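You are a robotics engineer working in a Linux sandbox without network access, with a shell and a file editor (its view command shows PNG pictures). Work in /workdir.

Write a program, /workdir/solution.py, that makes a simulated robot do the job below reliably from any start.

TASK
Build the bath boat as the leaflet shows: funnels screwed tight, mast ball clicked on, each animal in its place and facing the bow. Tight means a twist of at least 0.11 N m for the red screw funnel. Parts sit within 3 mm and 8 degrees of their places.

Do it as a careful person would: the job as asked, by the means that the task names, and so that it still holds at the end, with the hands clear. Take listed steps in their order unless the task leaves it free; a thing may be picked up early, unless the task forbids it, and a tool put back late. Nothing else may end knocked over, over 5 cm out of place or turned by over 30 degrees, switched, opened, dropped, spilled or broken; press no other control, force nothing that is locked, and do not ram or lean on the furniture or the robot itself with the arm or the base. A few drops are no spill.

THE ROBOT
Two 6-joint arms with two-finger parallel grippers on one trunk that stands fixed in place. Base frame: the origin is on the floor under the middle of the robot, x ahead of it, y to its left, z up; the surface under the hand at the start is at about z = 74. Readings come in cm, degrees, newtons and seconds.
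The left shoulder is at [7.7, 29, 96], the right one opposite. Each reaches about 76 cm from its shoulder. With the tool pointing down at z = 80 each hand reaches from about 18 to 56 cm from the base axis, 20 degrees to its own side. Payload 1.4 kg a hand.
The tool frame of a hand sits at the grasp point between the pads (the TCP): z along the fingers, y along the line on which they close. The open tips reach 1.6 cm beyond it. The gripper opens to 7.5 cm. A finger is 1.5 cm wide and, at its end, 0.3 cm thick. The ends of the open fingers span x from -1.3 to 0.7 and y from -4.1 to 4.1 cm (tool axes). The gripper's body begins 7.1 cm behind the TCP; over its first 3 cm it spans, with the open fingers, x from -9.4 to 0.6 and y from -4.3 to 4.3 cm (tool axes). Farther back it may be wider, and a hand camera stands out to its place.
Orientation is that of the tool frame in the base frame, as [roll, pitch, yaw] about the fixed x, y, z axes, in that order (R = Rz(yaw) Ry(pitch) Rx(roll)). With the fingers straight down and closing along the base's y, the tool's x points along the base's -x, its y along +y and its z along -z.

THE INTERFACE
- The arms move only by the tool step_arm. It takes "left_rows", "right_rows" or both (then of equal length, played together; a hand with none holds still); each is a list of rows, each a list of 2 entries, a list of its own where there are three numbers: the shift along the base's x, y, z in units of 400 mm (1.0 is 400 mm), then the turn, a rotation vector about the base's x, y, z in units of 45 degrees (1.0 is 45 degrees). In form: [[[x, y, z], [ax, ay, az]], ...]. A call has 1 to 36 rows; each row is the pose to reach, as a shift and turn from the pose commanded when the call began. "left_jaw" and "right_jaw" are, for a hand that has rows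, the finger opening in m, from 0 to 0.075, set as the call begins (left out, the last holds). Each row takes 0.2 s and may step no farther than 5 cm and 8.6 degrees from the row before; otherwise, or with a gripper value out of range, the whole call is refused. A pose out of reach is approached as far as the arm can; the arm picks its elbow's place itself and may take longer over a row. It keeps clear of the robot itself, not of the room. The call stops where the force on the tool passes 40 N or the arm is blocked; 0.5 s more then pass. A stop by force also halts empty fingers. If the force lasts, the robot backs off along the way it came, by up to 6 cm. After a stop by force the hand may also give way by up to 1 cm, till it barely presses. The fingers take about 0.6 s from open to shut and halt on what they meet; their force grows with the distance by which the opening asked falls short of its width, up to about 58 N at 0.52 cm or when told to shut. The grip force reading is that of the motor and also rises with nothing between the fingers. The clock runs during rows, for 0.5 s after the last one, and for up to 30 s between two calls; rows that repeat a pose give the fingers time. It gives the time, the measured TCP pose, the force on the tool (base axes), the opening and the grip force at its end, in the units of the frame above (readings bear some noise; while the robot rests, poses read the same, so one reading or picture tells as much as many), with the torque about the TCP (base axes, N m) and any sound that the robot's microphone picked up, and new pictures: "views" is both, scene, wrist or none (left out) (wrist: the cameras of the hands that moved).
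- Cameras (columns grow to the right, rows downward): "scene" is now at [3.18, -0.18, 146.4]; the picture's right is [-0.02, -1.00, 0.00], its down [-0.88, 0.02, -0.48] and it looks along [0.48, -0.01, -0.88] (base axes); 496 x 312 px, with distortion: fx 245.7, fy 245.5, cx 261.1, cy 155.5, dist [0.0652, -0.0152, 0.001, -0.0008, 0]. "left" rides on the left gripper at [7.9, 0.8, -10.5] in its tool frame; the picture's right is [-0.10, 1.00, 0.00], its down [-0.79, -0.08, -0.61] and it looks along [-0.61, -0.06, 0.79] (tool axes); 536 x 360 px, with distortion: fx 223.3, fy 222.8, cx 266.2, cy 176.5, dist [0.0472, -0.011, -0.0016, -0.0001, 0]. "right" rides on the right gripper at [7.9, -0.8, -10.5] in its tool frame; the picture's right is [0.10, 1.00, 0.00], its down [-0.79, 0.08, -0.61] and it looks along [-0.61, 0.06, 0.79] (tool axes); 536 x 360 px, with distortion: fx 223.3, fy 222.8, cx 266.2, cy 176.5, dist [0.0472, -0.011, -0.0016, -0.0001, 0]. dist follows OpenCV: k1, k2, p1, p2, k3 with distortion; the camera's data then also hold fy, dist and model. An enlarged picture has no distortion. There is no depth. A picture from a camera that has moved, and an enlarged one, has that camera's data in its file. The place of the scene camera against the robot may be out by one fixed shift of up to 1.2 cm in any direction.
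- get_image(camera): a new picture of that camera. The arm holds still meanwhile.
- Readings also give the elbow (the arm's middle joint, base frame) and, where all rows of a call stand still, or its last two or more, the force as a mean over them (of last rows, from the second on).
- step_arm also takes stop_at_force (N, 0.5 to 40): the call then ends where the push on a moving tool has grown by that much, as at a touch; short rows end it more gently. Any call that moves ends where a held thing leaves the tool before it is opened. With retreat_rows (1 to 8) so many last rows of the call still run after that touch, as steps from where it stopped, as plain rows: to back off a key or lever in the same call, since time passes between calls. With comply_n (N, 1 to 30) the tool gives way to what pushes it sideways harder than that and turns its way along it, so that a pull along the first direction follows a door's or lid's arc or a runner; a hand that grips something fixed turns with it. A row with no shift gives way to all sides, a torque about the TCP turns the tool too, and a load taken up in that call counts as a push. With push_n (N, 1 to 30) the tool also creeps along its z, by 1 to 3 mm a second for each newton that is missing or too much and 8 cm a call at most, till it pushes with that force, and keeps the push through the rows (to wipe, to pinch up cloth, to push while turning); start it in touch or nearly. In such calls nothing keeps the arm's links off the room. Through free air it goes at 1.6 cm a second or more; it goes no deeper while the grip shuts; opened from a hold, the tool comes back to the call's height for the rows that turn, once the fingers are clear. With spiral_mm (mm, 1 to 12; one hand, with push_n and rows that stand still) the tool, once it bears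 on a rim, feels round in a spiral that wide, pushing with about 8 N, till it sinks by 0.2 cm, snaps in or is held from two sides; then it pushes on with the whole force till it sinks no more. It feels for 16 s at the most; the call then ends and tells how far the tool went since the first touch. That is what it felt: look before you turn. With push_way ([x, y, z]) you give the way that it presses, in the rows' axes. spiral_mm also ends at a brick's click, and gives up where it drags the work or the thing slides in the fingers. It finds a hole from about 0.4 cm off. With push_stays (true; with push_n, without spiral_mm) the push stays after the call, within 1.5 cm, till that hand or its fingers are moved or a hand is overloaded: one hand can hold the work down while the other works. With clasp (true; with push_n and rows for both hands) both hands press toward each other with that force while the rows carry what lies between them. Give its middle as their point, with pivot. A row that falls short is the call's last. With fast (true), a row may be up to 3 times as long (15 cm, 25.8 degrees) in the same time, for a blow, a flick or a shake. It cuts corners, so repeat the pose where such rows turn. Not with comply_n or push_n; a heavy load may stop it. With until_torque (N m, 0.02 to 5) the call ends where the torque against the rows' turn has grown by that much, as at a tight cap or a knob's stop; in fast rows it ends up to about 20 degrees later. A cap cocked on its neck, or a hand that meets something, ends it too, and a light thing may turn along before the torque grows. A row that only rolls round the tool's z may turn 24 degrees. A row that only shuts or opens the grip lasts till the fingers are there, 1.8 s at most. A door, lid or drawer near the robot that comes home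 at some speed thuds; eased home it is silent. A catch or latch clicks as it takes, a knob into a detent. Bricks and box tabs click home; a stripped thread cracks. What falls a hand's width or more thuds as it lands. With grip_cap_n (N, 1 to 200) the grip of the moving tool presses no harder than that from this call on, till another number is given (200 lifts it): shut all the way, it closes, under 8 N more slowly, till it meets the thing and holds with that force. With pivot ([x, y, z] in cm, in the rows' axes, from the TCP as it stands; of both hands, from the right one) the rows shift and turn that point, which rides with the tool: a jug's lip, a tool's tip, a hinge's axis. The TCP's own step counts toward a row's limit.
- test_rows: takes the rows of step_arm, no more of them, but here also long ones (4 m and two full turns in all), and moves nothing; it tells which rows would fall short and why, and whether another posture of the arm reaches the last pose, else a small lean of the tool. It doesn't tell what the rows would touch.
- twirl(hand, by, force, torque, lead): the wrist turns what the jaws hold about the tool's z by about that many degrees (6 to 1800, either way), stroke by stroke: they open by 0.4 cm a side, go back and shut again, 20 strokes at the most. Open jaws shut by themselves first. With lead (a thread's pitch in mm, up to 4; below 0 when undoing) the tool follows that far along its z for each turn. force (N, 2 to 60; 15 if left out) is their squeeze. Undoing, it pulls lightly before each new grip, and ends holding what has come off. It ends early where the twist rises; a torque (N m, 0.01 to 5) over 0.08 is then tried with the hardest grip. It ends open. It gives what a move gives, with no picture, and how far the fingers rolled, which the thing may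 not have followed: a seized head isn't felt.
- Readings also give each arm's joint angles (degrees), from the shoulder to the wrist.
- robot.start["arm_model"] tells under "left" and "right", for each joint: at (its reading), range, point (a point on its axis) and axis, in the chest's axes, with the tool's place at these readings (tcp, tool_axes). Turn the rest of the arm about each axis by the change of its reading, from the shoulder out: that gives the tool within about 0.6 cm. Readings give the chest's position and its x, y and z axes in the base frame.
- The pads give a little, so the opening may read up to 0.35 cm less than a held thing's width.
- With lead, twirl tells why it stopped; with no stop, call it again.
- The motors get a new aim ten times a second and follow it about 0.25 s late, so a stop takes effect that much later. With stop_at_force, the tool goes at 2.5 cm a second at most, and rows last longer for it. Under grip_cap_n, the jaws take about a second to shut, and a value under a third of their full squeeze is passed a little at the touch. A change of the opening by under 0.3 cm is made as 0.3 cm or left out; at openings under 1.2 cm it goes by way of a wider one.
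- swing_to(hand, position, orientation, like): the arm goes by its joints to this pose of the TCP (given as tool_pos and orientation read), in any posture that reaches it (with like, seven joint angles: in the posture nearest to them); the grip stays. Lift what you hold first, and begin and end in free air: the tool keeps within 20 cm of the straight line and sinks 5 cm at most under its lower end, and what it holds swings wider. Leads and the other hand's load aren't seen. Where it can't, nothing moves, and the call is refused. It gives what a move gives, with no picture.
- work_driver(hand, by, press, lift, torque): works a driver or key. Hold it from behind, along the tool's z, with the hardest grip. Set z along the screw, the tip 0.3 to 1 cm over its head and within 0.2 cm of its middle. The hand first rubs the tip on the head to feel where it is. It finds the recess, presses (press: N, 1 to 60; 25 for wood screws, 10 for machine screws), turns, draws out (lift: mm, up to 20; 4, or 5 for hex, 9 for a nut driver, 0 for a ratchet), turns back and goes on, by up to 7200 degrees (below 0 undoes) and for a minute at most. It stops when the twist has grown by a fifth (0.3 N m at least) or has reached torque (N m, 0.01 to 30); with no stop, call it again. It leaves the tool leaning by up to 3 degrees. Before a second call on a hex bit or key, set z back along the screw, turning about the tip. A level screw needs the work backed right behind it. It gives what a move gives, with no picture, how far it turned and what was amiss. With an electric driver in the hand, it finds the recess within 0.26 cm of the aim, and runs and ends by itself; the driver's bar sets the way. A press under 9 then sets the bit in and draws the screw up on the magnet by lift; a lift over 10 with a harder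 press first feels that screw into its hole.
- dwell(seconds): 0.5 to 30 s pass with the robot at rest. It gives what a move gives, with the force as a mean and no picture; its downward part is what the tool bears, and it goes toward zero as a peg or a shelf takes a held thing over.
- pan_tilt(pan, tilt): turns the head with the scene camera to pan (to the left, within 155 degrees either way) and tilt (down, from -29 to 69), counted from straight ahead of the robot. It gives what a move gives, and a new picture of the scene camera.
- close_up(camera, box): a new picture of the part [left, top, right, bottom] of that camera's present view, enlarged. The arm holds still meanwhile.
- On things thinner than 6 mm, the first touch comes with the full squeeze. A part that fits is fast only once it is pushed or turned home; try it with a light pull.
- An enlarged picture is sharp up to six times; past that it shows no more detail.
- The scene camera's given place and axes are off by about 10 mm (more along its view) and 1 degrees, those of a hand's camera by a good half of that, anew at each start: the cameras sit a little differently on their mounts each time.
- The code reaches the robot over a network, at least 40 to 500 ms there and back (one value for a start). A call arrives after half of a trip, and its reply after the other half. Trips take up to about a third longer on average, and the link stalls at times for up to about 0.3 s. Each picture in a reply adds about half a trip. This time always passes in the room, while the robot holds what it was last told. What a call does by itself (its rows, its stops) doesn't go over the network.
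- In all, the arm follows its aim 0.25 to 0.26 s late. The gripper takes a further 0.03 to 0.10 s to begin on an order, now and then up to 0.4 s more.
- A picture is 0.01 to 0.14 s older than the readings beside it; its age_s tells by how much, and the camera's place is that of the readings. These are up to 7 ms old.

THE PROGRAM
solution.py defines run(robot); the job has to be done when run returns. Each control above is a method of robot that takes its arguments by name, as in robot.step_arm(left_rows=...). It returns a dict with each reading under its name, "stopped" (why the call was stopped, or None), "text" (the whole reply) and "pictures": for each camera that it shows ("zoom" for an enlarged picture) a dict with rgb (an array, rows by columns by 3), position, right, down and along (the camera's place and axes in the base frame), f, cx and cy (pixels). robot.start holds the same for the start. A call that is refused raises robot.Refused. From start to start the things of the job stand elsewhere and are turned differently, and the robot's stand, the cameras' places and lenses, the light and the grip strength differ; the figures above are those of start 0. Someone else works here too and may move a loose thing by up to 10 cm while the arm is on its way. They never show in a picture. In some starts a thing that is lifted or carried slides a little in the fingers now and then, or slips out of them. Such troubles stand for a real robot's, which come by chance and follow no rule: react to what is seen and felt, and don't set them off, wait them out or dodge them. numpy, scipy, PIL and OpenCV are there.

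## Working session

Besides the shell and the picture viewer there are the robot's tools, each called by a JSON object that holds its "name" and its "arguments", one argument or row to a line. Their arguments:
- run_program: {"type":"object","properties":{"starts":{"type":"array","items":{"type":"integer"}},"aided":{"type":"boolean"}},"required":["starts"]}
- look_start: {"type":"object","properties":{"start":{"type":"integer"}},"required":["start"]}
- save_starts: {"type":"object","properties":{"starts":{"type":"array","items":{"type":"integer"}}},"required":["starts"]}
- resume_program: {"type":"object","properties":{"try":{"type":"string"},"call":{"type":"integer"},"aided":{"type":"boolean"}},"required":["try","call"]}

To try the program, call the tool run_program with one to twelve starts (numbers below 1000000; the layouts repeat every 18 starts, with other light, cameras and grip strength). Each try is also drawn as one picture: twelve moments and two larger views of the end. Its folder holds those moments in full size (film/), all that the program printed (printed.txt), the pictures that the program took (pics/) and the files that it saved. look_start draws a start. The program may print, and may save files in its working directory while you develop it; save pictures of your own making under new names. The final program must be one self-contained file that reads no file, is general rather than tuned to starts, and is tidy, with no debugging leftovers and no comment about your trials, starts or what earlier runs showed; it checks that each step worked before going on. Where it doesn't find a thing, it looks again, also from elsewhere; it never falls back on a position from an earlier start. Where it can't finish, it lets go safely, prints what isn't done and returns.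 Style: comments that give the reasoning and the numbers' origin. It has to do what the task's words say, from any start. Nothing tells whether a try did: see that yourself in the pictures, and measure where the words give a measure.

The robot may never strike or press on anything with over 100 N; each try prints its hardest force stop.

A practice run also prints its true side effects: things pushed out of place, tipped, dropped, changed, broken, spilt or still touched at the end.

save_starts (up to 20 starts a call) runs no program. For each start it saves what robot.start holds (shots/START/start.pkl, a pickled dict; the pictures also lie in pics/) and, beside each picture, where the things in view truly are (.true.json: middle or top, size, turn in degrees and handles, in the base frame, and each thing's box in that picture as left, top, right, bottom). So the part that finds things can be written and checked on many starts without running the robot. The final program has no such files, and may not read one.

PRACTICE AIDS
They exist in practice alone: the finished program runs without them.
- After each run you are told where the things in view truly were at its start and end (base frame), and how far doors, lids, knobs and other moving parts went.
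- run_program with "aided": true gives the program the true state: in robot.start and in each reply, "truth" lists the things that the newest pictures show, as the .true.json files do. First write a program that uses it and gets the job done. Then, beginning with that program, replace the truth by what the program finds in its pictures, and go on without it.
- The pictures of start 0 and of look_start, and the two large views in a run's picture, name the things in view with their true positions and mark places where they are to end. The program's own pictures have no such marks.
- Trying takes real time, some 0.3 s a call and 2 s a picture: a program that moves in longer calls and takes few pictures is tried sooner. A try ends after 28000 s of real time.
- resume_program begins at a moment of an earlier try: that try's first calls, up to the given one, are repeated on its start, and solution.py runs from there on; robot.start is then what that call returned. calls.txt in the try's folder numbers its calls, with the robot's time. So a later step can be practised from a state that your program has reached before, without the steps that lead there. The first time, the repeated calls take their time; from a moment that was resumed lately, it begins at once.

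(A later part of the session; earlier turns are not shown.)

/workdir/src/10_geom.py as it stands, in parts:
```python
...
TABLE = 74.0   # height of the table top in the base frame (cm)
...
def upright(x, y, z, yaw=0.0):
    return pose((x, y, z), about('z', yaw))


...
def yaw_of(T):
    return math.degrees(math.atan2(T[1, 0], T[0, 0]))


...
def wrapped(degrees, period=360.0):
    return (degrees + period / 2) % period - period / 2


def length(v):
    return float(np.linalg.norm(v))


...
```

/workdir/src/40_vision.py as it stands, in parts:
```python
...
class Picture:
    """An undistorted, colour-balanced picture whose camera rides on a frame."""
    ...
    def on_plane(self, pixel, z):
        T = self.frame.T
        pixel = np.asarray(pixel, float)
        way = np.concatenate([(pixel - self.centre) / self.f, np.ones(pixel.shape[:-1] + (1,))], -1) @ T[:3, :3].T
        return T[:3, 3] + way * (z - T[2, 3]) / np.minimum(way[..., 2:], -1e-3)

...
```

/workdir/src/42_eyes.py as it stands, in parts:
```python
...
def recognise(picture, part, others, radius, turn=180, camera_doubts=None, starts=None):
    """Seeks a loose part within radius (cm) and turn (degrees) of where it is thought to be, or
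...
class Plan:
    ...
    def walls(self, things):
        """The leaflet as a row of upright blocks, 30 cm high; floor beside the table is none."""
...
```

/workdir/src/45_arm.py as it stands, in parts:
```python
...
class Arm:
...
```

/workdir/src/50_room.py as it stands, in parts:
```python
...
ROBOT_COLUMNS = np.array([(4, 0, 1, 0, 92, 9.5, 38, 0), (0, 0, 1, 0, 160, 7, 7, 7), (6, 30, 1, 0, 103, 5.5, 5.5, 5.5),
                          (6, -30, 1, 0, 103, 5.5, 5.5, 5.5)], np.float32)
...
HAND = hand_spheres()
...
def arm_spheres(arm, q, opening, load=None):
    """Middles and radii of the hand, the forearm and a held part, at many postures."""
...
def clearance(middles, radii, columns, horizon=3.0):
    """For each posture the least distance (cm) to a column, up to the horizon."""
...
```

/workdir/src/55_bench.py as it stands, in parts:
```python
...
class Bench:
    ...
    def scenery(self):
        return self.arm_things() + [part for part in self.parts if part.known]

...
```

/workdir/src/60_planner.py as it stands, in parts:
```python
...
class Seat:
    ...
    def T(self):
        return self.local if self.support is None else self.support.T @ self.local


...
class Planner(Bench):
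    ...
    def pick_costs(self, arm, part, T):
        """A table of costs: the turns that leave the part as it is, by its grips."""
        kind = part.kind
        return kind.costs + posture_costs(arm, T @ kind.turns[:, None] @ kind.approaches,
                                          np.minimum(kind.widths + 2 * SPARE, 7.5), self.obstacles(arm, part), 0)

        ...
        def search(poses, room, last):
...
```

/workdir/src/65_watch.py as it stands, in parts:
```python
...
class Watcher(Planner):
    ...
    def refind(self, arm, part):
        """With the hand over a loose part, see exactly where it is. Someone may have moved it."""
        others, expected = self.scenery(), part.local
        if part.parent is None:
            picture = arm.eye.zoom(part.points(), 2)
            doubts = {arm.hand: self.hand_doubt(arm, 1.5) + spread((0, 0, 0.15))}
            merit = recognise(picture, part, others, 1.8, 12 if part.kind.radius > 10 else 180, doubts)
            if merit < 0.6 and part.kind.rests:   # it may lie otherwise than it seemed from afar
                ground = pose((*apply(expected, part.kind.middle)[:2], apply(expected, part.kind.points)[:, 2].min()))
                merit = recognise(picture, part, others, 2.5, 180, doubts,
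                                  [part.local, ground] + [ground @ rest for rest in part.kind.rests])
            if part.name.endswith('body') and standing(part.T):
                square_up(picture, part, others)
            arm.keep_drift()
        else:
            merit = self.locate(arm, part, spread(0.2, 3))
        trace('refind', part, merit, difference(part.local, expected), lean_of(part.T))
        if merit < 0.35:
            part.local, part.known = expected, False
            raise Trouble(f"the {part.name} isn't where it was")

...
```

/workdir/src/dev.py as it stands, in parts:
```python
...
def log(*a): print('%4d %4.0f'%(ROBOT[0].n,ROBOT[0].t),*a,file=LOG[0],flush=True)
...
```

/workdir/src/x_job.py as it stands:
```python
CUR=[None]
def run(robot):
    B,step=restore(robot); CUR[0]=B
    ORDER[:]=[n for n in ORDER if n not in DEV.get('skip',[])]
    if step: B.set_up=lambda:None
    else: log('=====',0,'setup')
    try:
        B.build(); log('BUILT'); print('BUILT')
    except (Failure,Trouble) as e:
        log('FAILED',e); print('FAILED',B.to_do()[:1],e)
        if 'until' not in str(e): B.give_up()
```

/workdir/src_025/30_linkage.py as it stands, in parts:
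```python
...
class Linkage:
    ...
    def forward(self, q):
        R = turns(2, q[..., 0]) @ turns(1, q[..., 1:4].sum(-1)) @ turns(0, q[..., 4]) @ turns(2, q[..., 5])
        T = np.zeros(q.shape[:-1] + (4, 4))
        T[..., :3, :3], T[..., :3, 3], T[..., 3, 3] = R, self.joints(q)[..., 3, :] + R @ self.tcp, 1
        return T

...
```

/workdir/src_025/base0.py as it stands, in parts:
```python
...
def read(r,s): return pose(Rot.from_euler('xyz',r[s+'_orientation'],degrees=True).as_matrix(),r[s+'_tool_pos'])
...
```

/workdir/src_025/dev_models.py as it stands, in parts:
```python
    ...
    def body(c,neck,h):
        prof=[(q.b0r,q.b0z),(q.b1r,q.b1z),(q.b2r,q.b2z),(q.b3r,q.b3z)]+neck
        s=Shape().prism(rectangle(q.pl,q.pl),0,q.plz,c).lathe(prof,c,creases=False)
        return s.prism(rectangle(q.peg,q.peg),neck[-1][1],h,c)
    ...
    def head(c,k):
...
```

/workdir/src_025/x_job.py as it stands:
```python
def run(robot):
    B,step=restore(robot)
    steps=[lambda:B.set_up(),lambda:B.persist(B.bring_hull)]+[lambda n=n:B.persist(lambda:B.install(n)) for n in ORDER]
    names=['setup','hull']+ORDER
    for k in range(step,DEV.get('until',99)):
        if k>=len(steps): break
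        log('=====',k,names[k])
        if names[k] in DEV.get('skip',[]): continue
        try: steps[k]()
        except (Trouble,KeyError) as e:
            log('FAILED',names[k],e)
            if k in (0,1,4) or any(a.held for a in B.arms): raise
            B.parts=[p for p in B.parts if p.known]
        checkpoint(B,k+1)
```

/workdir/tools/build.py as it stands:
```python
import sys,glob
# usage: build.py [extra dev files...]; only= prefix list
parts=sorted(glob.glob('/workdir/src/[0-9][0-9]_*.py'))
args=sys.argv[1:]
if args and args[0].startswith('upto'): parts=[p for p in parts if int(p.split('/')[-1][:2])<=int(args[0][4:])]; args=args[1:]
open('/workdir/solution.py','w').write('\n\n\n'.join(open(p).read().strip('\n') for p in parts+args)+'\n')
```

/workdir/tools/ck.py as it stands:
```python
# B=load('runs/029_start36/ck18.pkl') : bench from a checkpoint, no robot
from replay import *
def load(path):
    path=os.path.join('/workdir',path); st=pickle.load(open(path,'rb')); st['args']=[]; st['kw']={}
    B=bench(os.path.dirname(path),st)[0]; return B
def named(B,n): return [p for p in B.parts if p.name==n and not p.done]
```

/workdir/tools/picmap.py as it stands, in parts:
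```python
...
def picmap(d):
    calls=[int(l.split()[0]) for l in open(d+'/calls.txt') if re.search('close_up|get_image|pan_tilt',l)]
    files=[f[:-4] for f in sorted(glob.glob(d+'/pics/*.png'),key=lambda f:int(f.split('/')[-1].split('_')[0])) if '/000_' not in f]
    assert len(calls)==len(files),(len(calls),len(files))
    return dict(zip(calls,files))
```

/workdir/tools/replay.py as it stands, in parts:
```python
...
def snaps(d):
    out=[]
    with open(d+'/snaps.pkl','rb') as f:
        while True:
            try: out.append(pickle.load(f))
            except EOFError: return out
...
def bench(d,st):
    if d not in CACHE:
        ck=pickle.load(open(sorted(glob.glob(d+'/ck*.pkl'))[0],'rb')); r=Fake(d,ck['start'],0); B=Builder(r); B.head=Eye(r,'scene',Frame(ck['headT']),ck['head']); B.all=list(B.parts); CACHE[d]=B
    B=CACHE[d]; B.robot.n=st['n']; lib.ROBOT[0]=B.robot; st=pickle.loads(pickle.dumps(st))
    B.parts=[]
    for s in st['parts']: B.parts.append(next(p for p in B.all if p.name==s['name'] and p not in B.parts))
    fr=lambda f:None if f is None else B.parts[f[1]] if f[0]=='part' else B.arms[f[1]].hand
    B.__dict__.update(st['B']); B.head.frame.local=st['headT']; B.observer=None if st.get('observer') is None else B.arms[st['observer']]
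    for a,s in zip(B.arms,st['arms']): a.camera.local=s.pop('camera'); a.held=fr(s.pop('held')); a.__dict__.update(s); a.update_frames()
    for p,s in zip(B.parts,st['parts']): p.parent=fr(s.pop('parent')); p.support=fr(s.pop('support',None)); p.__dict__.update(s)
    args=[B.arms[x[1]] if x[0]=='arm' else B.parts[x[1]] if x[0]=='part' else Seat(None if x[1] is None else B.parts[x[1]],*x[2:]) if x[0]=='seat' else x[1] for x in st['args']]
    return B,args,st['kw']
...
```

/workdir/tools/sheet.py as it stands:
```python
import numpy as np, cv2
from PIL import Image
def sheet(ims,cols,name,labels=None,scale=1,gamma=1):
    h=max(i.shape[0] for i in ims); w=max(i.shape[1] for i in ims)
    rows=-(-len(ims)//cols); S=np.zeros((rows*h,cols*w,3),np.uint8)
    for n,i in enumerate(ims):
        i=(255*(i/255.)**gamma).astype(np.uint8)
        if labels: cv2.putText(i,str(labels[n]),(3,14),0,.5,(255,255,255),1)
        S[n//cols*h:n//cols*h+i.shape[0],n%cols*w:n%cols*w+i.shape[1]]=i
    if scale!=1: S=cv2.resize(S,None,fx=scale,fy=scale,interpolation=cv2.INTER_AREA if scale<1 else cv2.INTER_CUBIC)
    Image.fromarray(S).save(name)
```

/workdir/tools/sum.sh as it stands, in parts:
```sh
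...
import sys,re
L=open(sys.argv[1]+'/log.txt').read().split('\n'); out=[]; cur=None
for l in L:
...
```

{"name": "run_program", "arguments": {
  "starts": [18,19]
}}

```text
start 18: the program ran to its end; ended at 71 s after 222 calls; force stops 0; side effects: none; picture: runs/030_start18/film.png
truly, at the start (base frame, cm): blue boat hull middle [51.8, -2.7, 80.1], turned -97.0 degrees; steel ballast bar middle [49.9, 30.5, 74.8], turned -75.0 degrees; red paddle wheel middle [24.3, 23.5, 76.1], turned 135.0 degrees; cream boat deck middle [28.9, -2.5, 75.4], turned 102.0 degrees; white boat cabin middle [48.1, 40.9, 76.0], turned 56.0 degrees; green cabin roof middle [36.1, 32.1, 74.5], turned -123.0 degrees; brown boat mast middle [43.3, -48.2, 80.3], turned -65.0 degrees; striped lifebuoy middle [33.2, -48.1, 74.6], turned 124.0 degrees; striped lifebuoy middle [39.0, -42.7, 74.6], turned 176.0 degrees; yellow pennant middle [49.4, -34.1, 75.5], turned -26.0 degrees; giraffe body middle [49.1, -25.3, 77.4], turned -117.0 degrees; giraffe head middle [23.9, -24.6, 75.8], turned -31.0 degrees; lion body middle [33.7, -29.8, 76.3], turned -132.0 degrees; lion head middle [22.2, -31.6, 75.8], turned -106.0 degrees; fox body middle [45.3, -41.5, 76.3], turned -164.0 degrees; fox head middle [66.9, -38.8, 75.7], turned 4.0 degrees
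truly, at the end (base frame, cm): blue boat hull middle [51.8, -2.7, 80.1], turned -97.0 degrees; steel ballast bar middle [49.9, 30.5, 74.8], turned -75.0 degrees; red paddle wheel middle [24.3, 23.5, 76.1], turned 135.0 degrees; cream boat deck middle [28.9, -2.5, 75.4], turned 102.0 degrees; white boat cabin middle [48.1, 40.9, 76.0], turned 56.0 degrees; green cabin roof middle [36.1, 32.1, 74.5], turned -123.0 degrees; brown boat mast middle [43.3, -48.2, 80.3], turned -65.0 degrees; striped lifebuoy middle [33.2, -48.1, 74.6], turned 124.0 degrees; striped lifebuoy middle [39.0, -42.7, 74.6], turned 176.0 degrees; yellow pennant middle [49.4, -34.1, 75.5], turned -26.0 degrees; giraffe body middle [49.1, -25.3, 77.4], turned -117.0 degrees; giraffe head middle [23.9, -24.6, 75.8], turned -31.0 degrees; lion body middle [33.7, -29.8, 76.3], turned -132.0 degrees; lion head middle [22.2, -31.6, 75.8], turned -106.0 degrees; fox body middle [45.3, -41.5, 76.3], turned -164.0 degrees; fox head middle [66.9, -38.8, 75.7], turned 4.0 degrees

start 19: the program ran to its end; ended at 22 s after 222 calls; force stops 0; side effects: none; picture: runs/030_start19/film.png
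truly, at the start (base frame, cm): blue boat hull middle [64.5, -5.6, 80.1], turned 11.0 degrees; steel ballast bar middle [60.0, 19.1, 74.8], turned 126.0 degrees; red paddle wheel middle [49.1, 41.6, 76.1], turned 153.0 degrees; cream boat deck middle [35.4, -7.0, 75.4], turned -91.0 degrees; white boat cabin middle [37.1, 18.9, 76.0], turned -28.0 degrees; green cabin roof middle [50.2, 23.2, 74.5], turned -130.0 degrees; brown boat mast middle [32.4, -33.8, 80.3], turned -82.0 degrees; striped lifebuoy middle [36.1, -44.2, 74.6], turned 106.0 degrees; striped lifebuoy middle [74.3, -38.6, 74.6], turned 105.0 degrees; yellow pennant middle [51.4, -24.5, 75.5], turned 179.0 degrees; giraffe body middle [54.4, -32.5, 77.4], turned -3.0 degrees; giraffe head middle [47.2, -49.6, 75.8], turned -119.0 degrees; lion body middle [71.9, -22.8, 76.3], turned -42.0 degrees; lion head middle [44.1, -39.5, 75.8], turned -35.0 degrees; fox body middle [44.5, -25.1, 76.3], turned -58.0 degrees; fox head middle [51.6, 11.4, 75.7], turned 6.0 degrees
truly, at the end (base frame, cm): blue boat hull middle [64.5, -5.6, 80.1], turned 11.0 degrees; steel ballast bar middle [60.0, 19.1, 74.8], turned 126.0 degrees; red paddle wheel middle [49.1, 41.6, 76.1], turned 153.0 degrees; cream boat deck middle [35.4, -7.0, 75.4], turned -91.0 degrees; white boat cabin middle [37.1, 18.9, 76.0], turned -28.0 degrees; green cabin roof middle [50.2, 23.2, 74.5], turned -130.0 degrees; brown boat mast middle [32.4, -33.8, 80.3], turned -82.0 degrees; striped lifebuoy middle [36.1, -44.2, 74.6], turned 106.0 degrees; striped lifebuoy middle [74.3, -38.6, 74.6], turned 105.0 degrees; yellow pennant middle [51.4, -24.5, 75.5], turned 179.0 degrees; giraffe body middle [54.4, -32.5, 77.4], turned -3.0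 degrees; giraffe head middle [47.2, -49.6, 75.8], turned -119.0 degrees; lion body middle [71.9, -22.8, 76.3], turned -42.0 degrees; lion head middle [44.1, -39.5, 75.8], turned -35.0 degrees; fox body middle [44.5, -25.1, 76.3], turned -58.0 degrees; fox head middle [51.6, 11.4, 75.7], turned 6.0 degrees
```

```bash
cd /workdir/tools && cat > t31.py <<'EOF'
from lib import *
import re,collections
class R: pass
rows=[]; why=collections.Counter()
for d in ('030_start18','030_start19'):
    R.start,out=pickle.load(open(f'/workdir/runs/{d}/body.pkl','rb')); arms=[Arm(R,'left'),Arm(R,'right')]
    for a in arms: a.errors=a.errors*0
    for w,path,t in out:
        m=re.search(r'row (\d+): ([^;)]*)',t)
        if not m: why['free']+=1; rows.append((w,path[-1],0)); continue
        why[re.sub(r'\d+','N',m[2])]+=1; k=int(m[1])-1
        if 'body' in m[2] and k>4: rows.append((w,path[k],1))
print(why); print(out[0][2][:300])
pickle.dump(rows,open('/workdir/off/body.pkl','wb'))
G={'fingers':slice(0,54),'case':slice(54,70),'wrist':slice(70,73),'cam':slice(73,79),'fore':slice(79,82)}
print(len(HAND))
res=[]
for w,q,hit in rows:
    m,r=arm_spheres(arms[w],q[None],7.5)
    c=np.array([[clearance(m[:,s],r[s],ROBOT_COLUMNS[j:j+1],30)[0] for j in range(4)] for s in G.values()])
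    g,j=np.unravel_index(c.argmin(),c.shape); res.append((hit,c.min(),g,j))
res=np.array(res)
for hit in (1,0):
  for g,n in enumerate(G):
    for j in range(4):
        x=res[(res[:,0]==hit)&(res[:,2]==g)&(res[:,3]==j),1]
        if len(x): print(hit,n,j,len(x),np.percentile(x,[0,25,50,75,95,100]))
EOF
python t31.py
```

```text
Counter({"the arm would meet the robot's body": 256, 'free': 161, 'joint N at its end (N is at the shoulder': 21, 'joint N, N at its end (N is at the shoulder': 2})
left hand would fall short: row 33, 34, 35, 36 (row 33: the arm would meet the robot's body; short by 0.6 cm and 0.0 degrees; no clear posture reaches the last pose from here)
79
1 fingers 0 110 [-2.84  0.55  1.61  2.6   3.67  6.4 ]
1 fingers 2 2 [0.17 0.23 0.29 0.35 0.39 0.41]
1 case 0 33 [-3.05  1.59  2.62  3.62  3.89  6.15]
1 case 2 2 [-0.16  0.34  0.84  1.34  1.73  1.83]
1 case 3 2 [-0.27  0.09  0.44  0.79  1.07  1.14]
1 wrist 0 1 [0.59 0.59 0.59 0.59 0.59 0.59]
1 cam 0 84 [-5.01 -1.26 -0.1   1.72  2.62  3.4 ]
1 cam 1 2 [-0.25  0.19  0.64  1.08  1.44  1.53]
1 cam 2 9 [-2.51 -0.82 -0.18  0.33  1.14  1.38]
1 cam 3 11 [-2.42 -1.74  0.31  0.92  2.52  3.01]
0 fingers 0 73 [-5.75 -1.86 -0.4   0.63  1.77  1.96]
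0 fingers 1 2 [-0.55 -0.19  0.17  0.53  0.82  0.89]
0 case 0 1 [1.74 1.74 1.74 1.74 1.74 1.74]
0 case 1 2 [-0.11 -0.01  0.1   0.21  0.3   0.32]
0 case 2 2 [-0.94 -0.26  0.43  1.11  1.66  1.8 ]
0 wrist 1 5 [-5.24 -2.08 -1.05 -1.02 -0.29 -0.11]
0 cam 0 50 [-6.02 -2.58 -0.62  0.59  1.63  1.98]
0 cam 1 14 [-7.38 -4.59 -1.84 -0.7   0.44  0.54]
0 cam 2 7 [-2.18 -1.73 -0.27  0.96  1.76  1.91]
0 cam 3 2 [1.09 1.29 1.48 1.67 1.83 1.86]
0 fore 1 3 [-2.8  -2.46 -2.12 -2.11 -2.11 -2.11]
```

```bash
cd /workdir/tools && cat > t32.py <<'EOF'
from lib import *
class R: pass
R.start,out=pickle.load(open(f'/workdir/runs/030_start18/body.pkl','rb')); arms=[Arm(R,'left'),Arm(R,'right')]
for a in arms: a.errors=a.errors*0
rows=pickle.load(open('/workdir/off/body.pkl','rb'))
M=np.concatenate([arm_spheres(arms[w],q[None],7.5)[0] for w,q,h in rows]); r=arm_spheres(arms[0],rows[0][1][None],7.5)[1]; hit=np.array([h for *_,h in rows])==1
def cols(p): return np.array([(4,0,1,0,p[0],p[1]-4,p[2],p[3]),(0,0,1,0,160,p[4],p[4],p[4]),(6,30,1,0,p[5],p[6],p[6],p[6]),(6,-30,1,0,p[5],p[6],p[6],p[6])],np.float32)
def loss(p):
    c=clearance(M,r,cols(p),30); return 6*np.maximum(c[hit]-.3,0).sum()+.6*np.maximum(-c[hit],0).sum()+.3*np.maximum(-c[~hit],0).sum()
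from scipy.optimize import minimize
for p0 in ([94,17,40,1,7,103,6.5],[96,16,42,3,6,100,8]):
    p=minimize(loss,p0,method='Powell').x; c=clearance(M,r,cols(p),30); print(p,loss(p),np.percentile(c[hit],[0,25,50,75,95,99,100]))
for i in np.argsort(-c*hit)[:8]:
    w,q,h=rows[i]; T=arms[w].linkage.forward(q); print(c[i],T[:3,3],np.degrees(q))
p=[94,17,40,1,7,103,6.5]; c=clearance(M,r,cols(p),30);print(np.percentile(c[hit],[0,25,50,75,95,99,100]))
EOF
python t32.py
```

```text
[ 86.68  16.62  44.1    1.    -7.43 104.77   6.56] 157.31421 [-3.56 -0.76 -0.54 -0.21  0.7   1.15  1.33]
[ 86.86  16.56  45.45   2.99  -4.47 100.7    6.83] 171.55959 [-3.36 -0.77 -0.54 -0.23  0.6   1.25  2.28]
2.2839544 [ 13.66 -25.35  94.86] [ 30.94 -26.59 119.29  92.17  -0.04   0.45]
1.8617505 [13.31 24.67 93.4 ] [-38.86 -18.88 120.21  90.3   -0.65   3.15]
1.2664115 [25.75 -5.68 80.28] [ 58.37  26.16 101.72  52.7    0.98 -59.31]
1.2353101 [23.48 10.56 78.7 ] [-44.41  12.05 125.76  34.38  19.32  67.48]
1.1018345 [25.42  0.9  80.91] [-62.72  29.62  93.97  56.11   0.87  71.34]
1.0951631 [24.08 -7.37 81.65] [-69.78  61.08  39.73  90.86  -6.61  29.12]
1.0171173 [ 23.67 -14.94  83.75] [ 57.55  22.12 106.38  67.47  14.15 -40.5 ]
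1.010704 [25.1   2.16 77.35] [-54.51  28.81 104.26  43.19  16.51  77.05]
[-7.05 -2.94 -1.86 -1.    0.21  1.96  3.1 ]
```

```bash
cd /workdir/tools && cat > t33.py <<'EOF'
from ck import *
B=load('runs/029_start31/ck01.pkl'); m=picmap('/workdir/runs/029_start31'); ims=[]
p=named(B,'cabin')[0]; others=[x for x in B.scenery() if x is not p]; false=p.local
for n in range(6,36):
    if n not in m: continue
    data=json.load(open(m[n]+'.json')); data['rgb']=cv2.imread(m[n]+'.png')[...,::-1]
    pic=Picture(data,B.head.frame,B.head.balance); c=pic.on_plane(pic.size/2,TABLE+1)
    for T in (false,upright(55.2,31.2,74,-94)):
        if length(c[:2]-T[:2,3])<4:
            p.local=T; print(n,c,T[:2,3],recognise(pic,p,others,3),p.T[:2,3]); ims.append(data['rgb'])
cv2.imwrite('/workdir/pics/a.png',np.hstack(ims)[...,::-1])
EOF
python t33.py
```

```text
26 [54.85 30.52 75.  ] [55.2 31.2] 0.7783545230571781 [53.88 30.28]
```

View /workdir/pics/a.png

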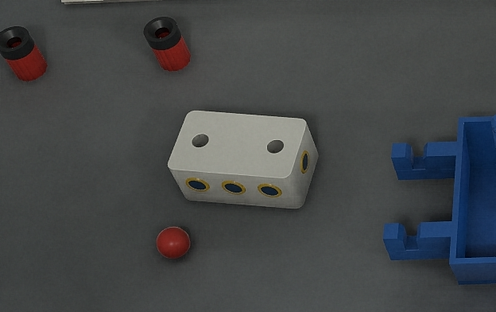

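```bash
cd /workdir/tools && cat > t34.py <<'EOF'
from replay import *
def rr(p): return min(math.hypot(p[0]-6,p[1]-s*30) for s in(1,-1))
for d in sorted(glob.glob('/workdir/runs/02[5-9]_*')):
    cks=sorted(glob.glob(d+'/ck*.pkl'))
    if not cks or not os.path.exists(d+'/snaps.pkl'): continue
    L=open(d+'/log.txt').read().split('\n'); S=snaps(d)
    for l in L:
        if 'TROUBLE' in l and ('moved' in l or "isn't where it was" in l and 'put' not in l) :
            n=int(l.split()[0]); a=[s for s in S if s['n']<n][-1:]; b=[s for s in S if s['n']>n][:1]
            if not b: continue
            out=[]
            for p,q in zip(a[0]['parts'],b[0]['parts']):
                if p['parent'] is None and q['parent'] is None and length(p['local'][:2,3]-q['local'][:2,3])>1.2: out.append('%s %s r%.0f -> %s r%.0f turn %.0f'%(p['name'],p['local'][:2,3].round(),rr(p['local'][:2,3]),q['local'][:2,3].round(),rr(q['local'][:2,3]),wrapped(yaw_of(q['local'])-yaw_of(p['local']))))
            step=[x for x in L[:L.index(l)] if '=====' in x][-1].split('=====')[1]
            print(d[-11:],l[:10],step,'|',l[18:50],'|',out)
EOF
python t34.py 2>&1 | cut -c1-210
cat > t35.py <<'EOF'
from ck import *
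B=load('runs/029_start25/ck01.pkl'); arm=B.arms[0]; arm.errors=arm.USUAL_ERRORS*0
for p in B.parts: p.known=False
B.walls=B.walls[:0]; out=[]
for p in B.parts[1:18]:
    rs=[]
    for yaw in range(0,min(p.kind.symmetry,180),30):
        for r in np.arange(80,55,-.5):
            if B.pick_costs(arm,p,upright(6+r,30,74,yaw)).min()<np.inf: break
        rs.append(r)
    out.append('%s %s'%(p.name,np.array(rs)))
print('\n'.join(out))
EOF
python t35.py
```

```text
025_start19  226  320   6 roof | something has been moved | []
025_start19  262  367   9 mast | something has been moved | []
025_start19  376  516   13 ball | something has been moved | []
025_start23  595  983   18 lion head | the lion head isn't where it was | ['lion head [69. -4.] r68 -> [73. -4.] r71 turn -40']
025_start32  179  297   5 cabin | something has been moved | []
027_start19  299  433   4 deck | something has been moved | []
027_start21  147  236   2 wheel | something has been moved | []
027_start22  101  133   1 hull | the deck isn't where it was | ['deck [38.  5.] r41 -> [36. -2.] r41 turn 0']
027_start25  907 1551   11 buoy | the buoy isn't where it was | ['buoy [72.  4.] r71 -> [78. -1.] r78 turn -0']
027_start27 1411 2552   18 lion head | the lion head isn't where it was | ['lion head [ 66. -25.] r60 -> [ 71. -32.] r65 turn -2']
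029_start20  186  273   2 wheel | the boat isn't where it was | []
029_start20  201  300   2 wheel | the boat isn't where it was | ['hull [34. -3.] r39 -> [36. -4.] r40 turn 6']
029_start20  216  326   2 wheel | the boat isn't where it was | []
029_start20 1123 1820   15 lion body | something has been moved | ['lion body [ 49. -28.] r43 -> [ 51. -30.] r45 turn -86']
029_start21 1058 1950   15 lion body | something has been moved | ['lion body [ 65. -31.] r59 -> [ 63. -31.] r57 turn -108']
029_start23  825 1586   9 mast | the boat has been moved | ['hull [33.  4.] r38 -> [26.  7.] r30 turn -47']
029_start23 1031 1957   13 ball | the boat isn't where it was | []
029_start30  322  506   5 cabin | something has been moved | []
029_start30  623 1070   8 funnel | the funnel isn't where it was | ['funnel [57. 36.] r51 -> [49. 36.] r43 turn -0']
029_start31  188  280   3 ballast | the ballast isn't where it was | ['ballast [36. 26.] r30 -> [44. 22.] r39 turn 4']
029_start33  356  516   6 roof | something has been moved | []
029_start34  754 1349   9 mast | the boat has been moved | ['hull [36. -4.] r39 -> [33. -4.] r38 turn -14']
029_start35  775 1492   10 buoy | the buoy isn't where it was | ['buoy [ 31. -39.] r27 -> [ 35. -30.] r29 turn 0']
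deck [66.5 68.  66.  58.5 63.  65. ]
wheel [73.  73.  69.5 72.  69.5 73. ]
ballast [71.  71.  68.5 71.  68.5 71. ]
cabin [72.  70.5 67.  58.5 67.  70.5]
roof [71.  70.5 66.  56.  66.  70.5]
funnel [72.]
mast [73.]
buoy [71.]
pennant [72.  71.5 68.5 62.  69.5 72. ]
ball [71.]
fox body [73.5 73.5 73.5]
fox head [71.  71.  70.5 71.  71.  71. ]
lion body [73.5 73.5 73.5]
lion head [72.5 71.  70.5 71.  71.  71. ]
giraffe body [73.5 73.5 73.5]
giraffe head [71.  71.  70.5 71.  71.  71. ]
funnel [72.]
```

```bash
cd /workdir && wc -c src/*.py && cat tools/go.sh && cat src/80_job.py
```

```text
  2677 src/10_geom.py
  5966 src/20_mesh.py
  8602 src/25_shapes.py
  4794 src/30_linkage.py
  8367 src/35_parts.py
 19201 src/40_vision.py
 13237 src/42_eyes.py
 11351 src/45_arm.py
  6853 src/50_room.py
 12144 src/55_bench.py
 12516 src/60_planner.py
 12327 src/65_watch.py
  5947 src/67_search.py
 11244 src/70_handling.py
  5991 src/80_job.py
   271 src/90_run.py
  2294 src/base0.py
  7717 src/dev.py
  8933 src/dev_models.py
  1067 src/kin0.py
  1207 src/x_body.py
  4157 src/x_cal.py
  1178 src/x_cam.py
   388 src/x_job.py
  1501 src/x_meet.py
  2758 src/x_pos.py
    42 src/x_setup.py
  1307 src/x_str.py
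   869 src/x_tiles.py
174906 total
#!/bin/bash
# go.sh 'json' : write dev.json and build the dev program
cd /workdir; echo "$1" > dev.json; python tools/build.py ${2:-src/x_job.py} src/dev.py; python -m pyflakes solution.py 2>/dev/null | grep -v "imported but unused\|redefinition" | head; python -c "import ast;ast.parse(open('solution.py').read())"
# The leaflet's steps.
ORDER = (['hull', 'wheel', 'ballast', 'deck', 'cabin', 'roof', 'funnel', 'funnel', 'mast', 'buoy', 'buoy', 'pennant', 'ball']
         + [f'{animal} {piece}' for piece in ('body', 'head') for animal in ('giraffe', 'lion', 'fox')])
PATIENCE = 8   # troubles in one step


class Builder(Handler):
    def move(self, part, seat):
        """From wherever the part stands to the seat, by way of a stopover if no one grip suits both."""
        for _ in range(5):
            arm = self.holder(part)
            if arm is None:
                cost, first = self.best_grip(part, seat, self.free_arms())[0], seat
                if cost > 8:
                    detour, stop = self.stopover(part, seat)
                    first = stop if detour + 5 < cost else seat
                arm = self.pick(part, first, self.free_arms())
            cost = self.place_costs(arm, part, seat).min() + 6 * arm.fumbles ** 2
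            detour, stop = self.stopover(part, seat) if cost > 9 else (np.inf, None)
            if cost < detour + 5 or stop is None:
                return self.place(arm, seat)
            trace('stopover', part, stop.T, cost, detour)
            self.place(arm, stop)
        raise Trouble(f'no grip brings the {part.name} to its place')

    def put_back(self, arm):
        """Whatever the fingers still hold goes back to where it was taken, to be looked for anew."""
        part = arm.held
        if arm.opening > 0.6 * arm.load_width:
            self.go(arm, lifted(arm, arm.taken_at, 3))
            arm.slide(arm.modelled(arm.taken_at))
        part.attach(None)
        part.known, arm.held, arm.bias = False, None, arm.free_bias
        arm.set_jaws(arm.load_width + 2 * SPARE)
        arm.slide(arm.modelled(lifted(arm, arm.target, 3)))

    def recover(self):
        """Back off, see what the hands still hold, and look for whatever is lost."""
        for arm in self.arms:
            part = arm.held
            if part is not None and part.done:
                self.let_go(arm, Seat(part.support, part.home))
            elif part is not None and (arm.opening < 0.6 * arm.load_width or not part.known):
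                self.put_back(arm)
        lost = self.boat_moved or not all(part.known for part in self.parts)
        for arm in sorted(self.arms, key=lambda arm: (arm.held is not None, -arm.hand.T[2, 3])):
            if self.room(arm, self.columns(arm, other_arm=False)) < 1.5:
                arm.slide(arm.modelled(lifted(arm, arm.target, 3)))
            if lost or arm.held is None:
                self.park(arm)
        if lost:
            self.search()

    def to_do(self):
        names = ORDER.copy()
        for part in self.parts:
            if part.done:
                names.remove(part.name)
        return names

    def build(self):
        """Takes the steps in their order, and repeats each till it has worked."""
        self.set_up()
        troubles, shaken = collections.Counter(), not all(part.known for part in self.parts)
        while self.to_do() or shaken:
            left = len(self.to_do())
            try:
                if shaken:
                    self.recover()
                shaken = False
                self.next_step()
            except Trouble as trouble:
                trace('TROUBLE', trouble)
                troubles[left] += 1
                if troubles[left] > PATIENCE:
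                    raise Failure(trouble)
                shaken = True
        for arm in self.arms:
            self.park(arm)

    def next_step(self):
        trace('=====', len(ORDER) + 1 - len(self.to_do()), (self.to_do() + ['end'])[0])
        if not self.hull.done or self.holder(self.deck) and not self.to_do()[0] == 'deck':
            self.bring_hull()
        elif self.to_do():
            self.install(self.to_do()[0])

    def give_up(self):
        """Puts down what the hands hold, and takes them out of the way."""
        for arm in self.arms:
            with contextlib.suppress(Trouble):
                part = arm.held
                stop = self.stopover(part, None)[1] if part is not None and part.known else None
                if stop is not None:
                    self.place(arm, stop)
            with contextlib.suppress(Trouble):
                if arm.held is not None:
                    self.put_back(arm)
                self.park(arm)

    def bring_hull(self):
        """The deck lies where the boat is best built. One hand holds it aside while the other
        brings the hull there; then it is put down wherever there is room."""
        if not self.hull.done:
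            right = self.holder(self.deck) or self.pick(self.deck, None, self.arms[1:])
            site = self.building_site()
            edge = min(apply(T, self.hull.kind.points)[:, 1].min() for T in (self.hull.T, site.T))
            aside = lifted(right, right.target, TABLE + 17 - right.hand.T[2, 3])
            while apply(right.modelled(aside) @ self.deck.local, self.deck.kind.points)[:, 1].max() > edge - 6:
                aside[0] -= 0.03
            self.go(right, aside)
            self.move(self.hull, site)
            self.hull.done = True
        right = self.holder(self.deck)
        if right is not None:
            self.make_way(right)
            self.check_load(right)
            self.place(right, self.stopover(self.deck, self.seat(self.deck))[1])

    def install(self, name):
        if len(self.free_arms()) == 2:
            self.check_table()
        parts = [part for part in self.parts if part.name == name and not part.done and part.known]
        if not parts:
            raise Trouble(f"the {name} isn't to be seen")
        part = min(parts, key=lambda part: (part.parent is None, part.T[0, 3]))
        seat = self.seat(part)
        if self.holder(part) is None and seated(part, seat) and name != 'funnel':   # it has dropped into place
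            part.attach(seat.support)
        else:
            self.move(part, seat)
        part.done = True
```

```bash
cd /workdir && cat src/90_run.py && cat src/x_job.py && cat src/dev.py
```

```text
def run(robot):
    builder = Builder(robot)
    try:
        builder.build()
        print('The boat is built.')
    except (Failure, Trouble) as reason:
        builder.give_up()
        print(f"Stopped: {reason}. Not done: {', '.join(builder.to_do()) or 'nothing'}.")
CUR=[None]
def run(robot):
    B,step=restore(robot); CUR[0]=B
    ORDER[:]=[n for n in ORDER if n not in DEV.get('skip',[])]
    if step: B.set_up=lambda:None
    else: log('=====',0,'setup')
    try:
        B.build(); log('BUILT'); print('BUILT')
    except (Failure,Trouble) as e:
        log('FAILED',e); print('FAILED',B.to_do()[:1],e)
        if 'until' not in str(e): B.give_up()
# ---- development hooks (not part of the final program) ----
import sys, os, pickle, json, time
sys.path.insert(0,'/workdir/tools')
np.set_printoptions(precision=2,suppress=True,linewidth=200)
DEV=json.load(open('/workdir/dev.json')) if os.path.exists('/workdir/dev.json') else {}
class Counted:
    def __init__(s,robot): s.robot=robot; s.start=robot.start; s.n=0; s.last=robot.start; s.t=0
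    def __getattr__(s,name):
        if name.startswith('__'): raise AttributeError(name)
        f=getattr(s.robot,name)
        if not callable(f) or isinstance(f,type): return f
        def call(**k):
            r=f(**k); s.n+=1; s.t=r.get('t',s.t)
            if 'left_tool_pos' in r: s.last=r
            text=r.get('text','')
            for line in text.split('\n'):
                if any(w in line.lower() for w in('sound','heard','click','thud','crack','reach')): log('  REPLY',line[:200])
            if r.get('stopped'): log('  STOPPED',r['stopped'])
            return r
        return call
ROBOT=[None]; LOG=[None]
def log(*a): print('%4d %4.0f'%(ROBOT[0].n,ROBOT[0].t),*a,file=LOG[0],flush=True)
def overlay(fit,name):
    ims=[]
    for pic in dict.fromkeys(o.picture for o in fit.outlines):
        im=(255*(np.clip(pic.rgb,0,255)/255)**.7).astype(np.uint8)
        for o in fit.outlines:
            if o.picture is not pic: continue
            px=pic.project(apply(o.thing.T,o.points)); ok=(abs(o.residuals()[0])<2.5*o.tolerance())&(o.weight>.2)
            for (u,v),k in zip(px+.5,ok): u,v=int(u),int(v); im[max(v-1,0):max(v+1,0),max(u-1,0):max(u+1,0)]=(0,255,0) if k else (255,0,255)
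        ims.append(np.pad(im,((0,max(0,360-im.shape[0])),(0,0),(0,0))))
    os.makedirs('fits',exist_ok=True)
    if ims: cv2.imwrite('fits/%04d_%s.jpg'%(ROBOT[0].n,name.replace(' ','_')),np.hstack(ims)[...,::-1],[1,92])
def P(T): return '%s y%.1f l%.1f'%(T[:3,3],yaw_of(T),lean_of(T))
def D(d): return '%s %s'%(d[:3],np.degrees(d[3:]).round(1))
def trace(what,*a):
    if what=='survey':
        c,parts,plan=a; log('survey',[(n,T[:2,3].round(1)) for m,n,T,_ in c if len(c)<6 and m>.3],'; '.join('%s %.2f'%(p.name,m) for p in parts for m,n,T,_ in c if T is p.local and m<.7),'MISSING',[p.name for p in parts if not p.known])
    elif what=='=====':
        if getattr(CUR[0],'at',None)!=a[0]: CUR[0].at=a[0]; checkpoint(CUR[0],a[0]); log(what,*a)
        if a[0]>=DEV.get('until',99): raise Failure('until')
    elif what=='mount': arm,fit,m,s=a; log('mount',arm.side,D(difference(m.local,arm.nominal_mount)),'%.2f'%s); overlay(fit,'mount%.2f'%s)
    elif what=='landmark': arm,fit,l,s,c=a; s<.6 and c>100 and (log('landmark',arm.side,l.name,'%.2f %d'%(s,c)),overlay(fit,l.name))
    elif what=='attempt': overlay(a[3],'attempt%.2f'%a[1]) if a[1]<.65 else 0; a[1]<.65 and log(what,a[0].name,'%.2f'%a[1],D(a[2]))
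    elif what=='boat': a[0]<.65 and (log('boat %.2f %d'%a[:2]),overlay(a[2],'boat'))
    elif what=='stroke': pass
    elif what=='share': (a[1]<.6*a[2] or a[1]<.3) and log('share',a[0].name,'%.2f was %.2f'%a[1:])
    elif what=='adjust': a[0].misses=a[1]
    elif what=='head': b,fit,T=a; log('adjust',np.array(b.misses).round(1),*[x.errors*([57.3]*8+[1]*3+[57.3]*2) for x in b.arms]); log('head',D(difference(b.head.frame.T,T)),'%.2f %.2f'%(fit.support(b.deck)[0],fit.support(b.hull)[0])); overlay(fit,'head'); check(b)
    else:
        out=[]
        for x in a:
            if isinstance(x,Fit): overlay(x,what)
            elif isinstance(x,Part): out.append(x.name)
            elif isinstance(x,Arm): out.append(x.side)
            elif isinstance(x,np.ndarray) and x.shape==(4,4): out.append(P(x))
            elif isinstance(x,np.ndarray) and x.shape==(6,) and abs(x[3:]).max()<.6 and not (x==x.round(1)).all(): out.append(D(x))
            elif isinstance(x,(float,np.floating)): out.append('%.2f'%x)
            else: out.append(str(x))
        log(what,*out)
def check(b):
    n=int(os.getcwd().split('start')[-1].split('_')[0])
    if n>17: return
    NAMES={'blue boat hull':'hull','steel ballast bar':'ballast','red paddle wheel':'wheel','cream boat deck':'deck','white boat cabin':'cabin','green cabin roof':'roof','brown boat mast':'mast','striped lifebuoy':'buoy','yellow pennant':'pennant','red screw funnel':'funnel','red mast ball':'ball'}
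    OFFS={'hull':-2.25,'pennant':-1.35,'fox head':.5,'giraffe head':.4,'lion head':.15}; out=[]
    for t in json.load(open(f'/workdir/shots/{n}/pics/000_scene.true.json'))['things']:
        k=NAMES.get(t['name'],t['name']); T=upright(*t['centre'][:2],74,t['yaw'])@pose((-OFFS.get(k,0),0,0))
        e=sorted([p.T[:2,3]-T[:2,3] for p in b.parts if p.name==k and p.known],key=length)
        if e: out.append('%s %s'%(k,(e[0]*10).round().astype(int)))
    log('check mm',' '.join(out))
def state(B,step=0):
    fr=lambda f:None if f is None else ('part',B.parts.index(f)) if f in B.parts else ('hand',[a.hand for a in B.arms].index(f))
    st=dict(step=step,n=ROBOT[0].n,start=B.start0,head=B.head_data,headT=B.head.frame.local,
      observer=B.observer and B.arms.index(B.observer),B={k:v for k,v in B.__dict__.items() if isinstance(v,(np.ndarray,float,int,np.floating)) or k=='first_seen'},
      arms=[{**{k:v for k,v in a.__dict__.items() if isinstance(v,(np.ndarray,float,np.floating,int))},'camera':a.camera.local,'held':fr(a.held)} for a in B.arms],
      parts=[{**{k:v for k,v in p.__dict__.items() if k not in('kind','shape','parent','support')},'parent':fr(p.parent),'support':fr(p.support)} for p in B.parts])
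    return st
def checkpoint(B,step): pickle.dump(state(B,step),open('ck%02d.pkl'%step,'wb')); log('CHECKPOINT',step,'call',ROBOT[0].n)
SNAPS=[]
def snapped(name):
    f=getattr(Builder,name)
    def g(B,*a,**k):
        if SNAPS is not None and hasattr(B,'head_data'):
            st=state(B); st.pop('start'); st.pop('head'); st['what']=name; st['kw']=k
            st['args']=[('arm',B.arms.index(x)) if isinstance(x,Arm) else ('part',B.parts.index(x)) if isinstance(x,Part) else ('seat',None if x.support is None else B.parts.index(x.support),x.local,x.entry,x.point,x.fall) if isinstance(x,Seat) else ('val',x) for x in a]
            with open('snaps.pkl','ab') as out: pickle.dump(st,out)
        return f(B,*a,**k)
    setattr(Builder,name,g)
if 'OFFLINE' not in os.environ:
    for _n in('refind','measure','confirm','check_load','check_table','check_boat','locate'): snapped(_n)
def restore(robot):
    r=robot.robot
    if r.start['t']<0.5:
        B=Builder(robot); B.start0=dict(r.start); orig=robot.robot.pan_tilt
        class Tap:
            def __getattr__(s,n):
                if n!='pan_tilt': return getattr(r,n)
                def f(**k): x=orig(**k); B.head_data=x['pictures']['scene']; return x
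                return f
        robot.robot=Tap(); return B,0
    st=pickle.load(open('/workdir/'+DEV['resume'],'rb')); robot.start=st['start']; robot.n=st['n']; B=Builder(robot); B.start0=st['start']; B.head_data=st['head']
    fr=lambda f:None if f is None else B.parts[f[1]] if f[0]=='part' else B.arms[f[1]].hand
    B.__dict__.update(st['B']); B.head=Eye(robot,'scene',Frame(st['headT']),st['head'])
    for a,s in zip(B.arms,st['arms']): a.camera.local=s.pop('camera'); a.held=fr(s.pop('held')); a.__dict__.update(s); a.update_frames()
    for p,s in zip(B.parts,st['parts']): p.parent=fr(s.pop('parent')); p.support=fr(s.pop('support',None)); p.__dict__.update(s)
    return B,st['step']
_run=run
def run(robot):
    ROBOT[0]=Counted(robot); LOG[0]=open('log.txt','w'); t=time.time()
    try: _run(ROBOT[0])
    except Exception:
        import traceback; log(traceback.format_exc()); print(traceback.format_exc().strip().split("\n")[-1][:150])
    log('end, real %.0f s'%(time.time()-t))
```

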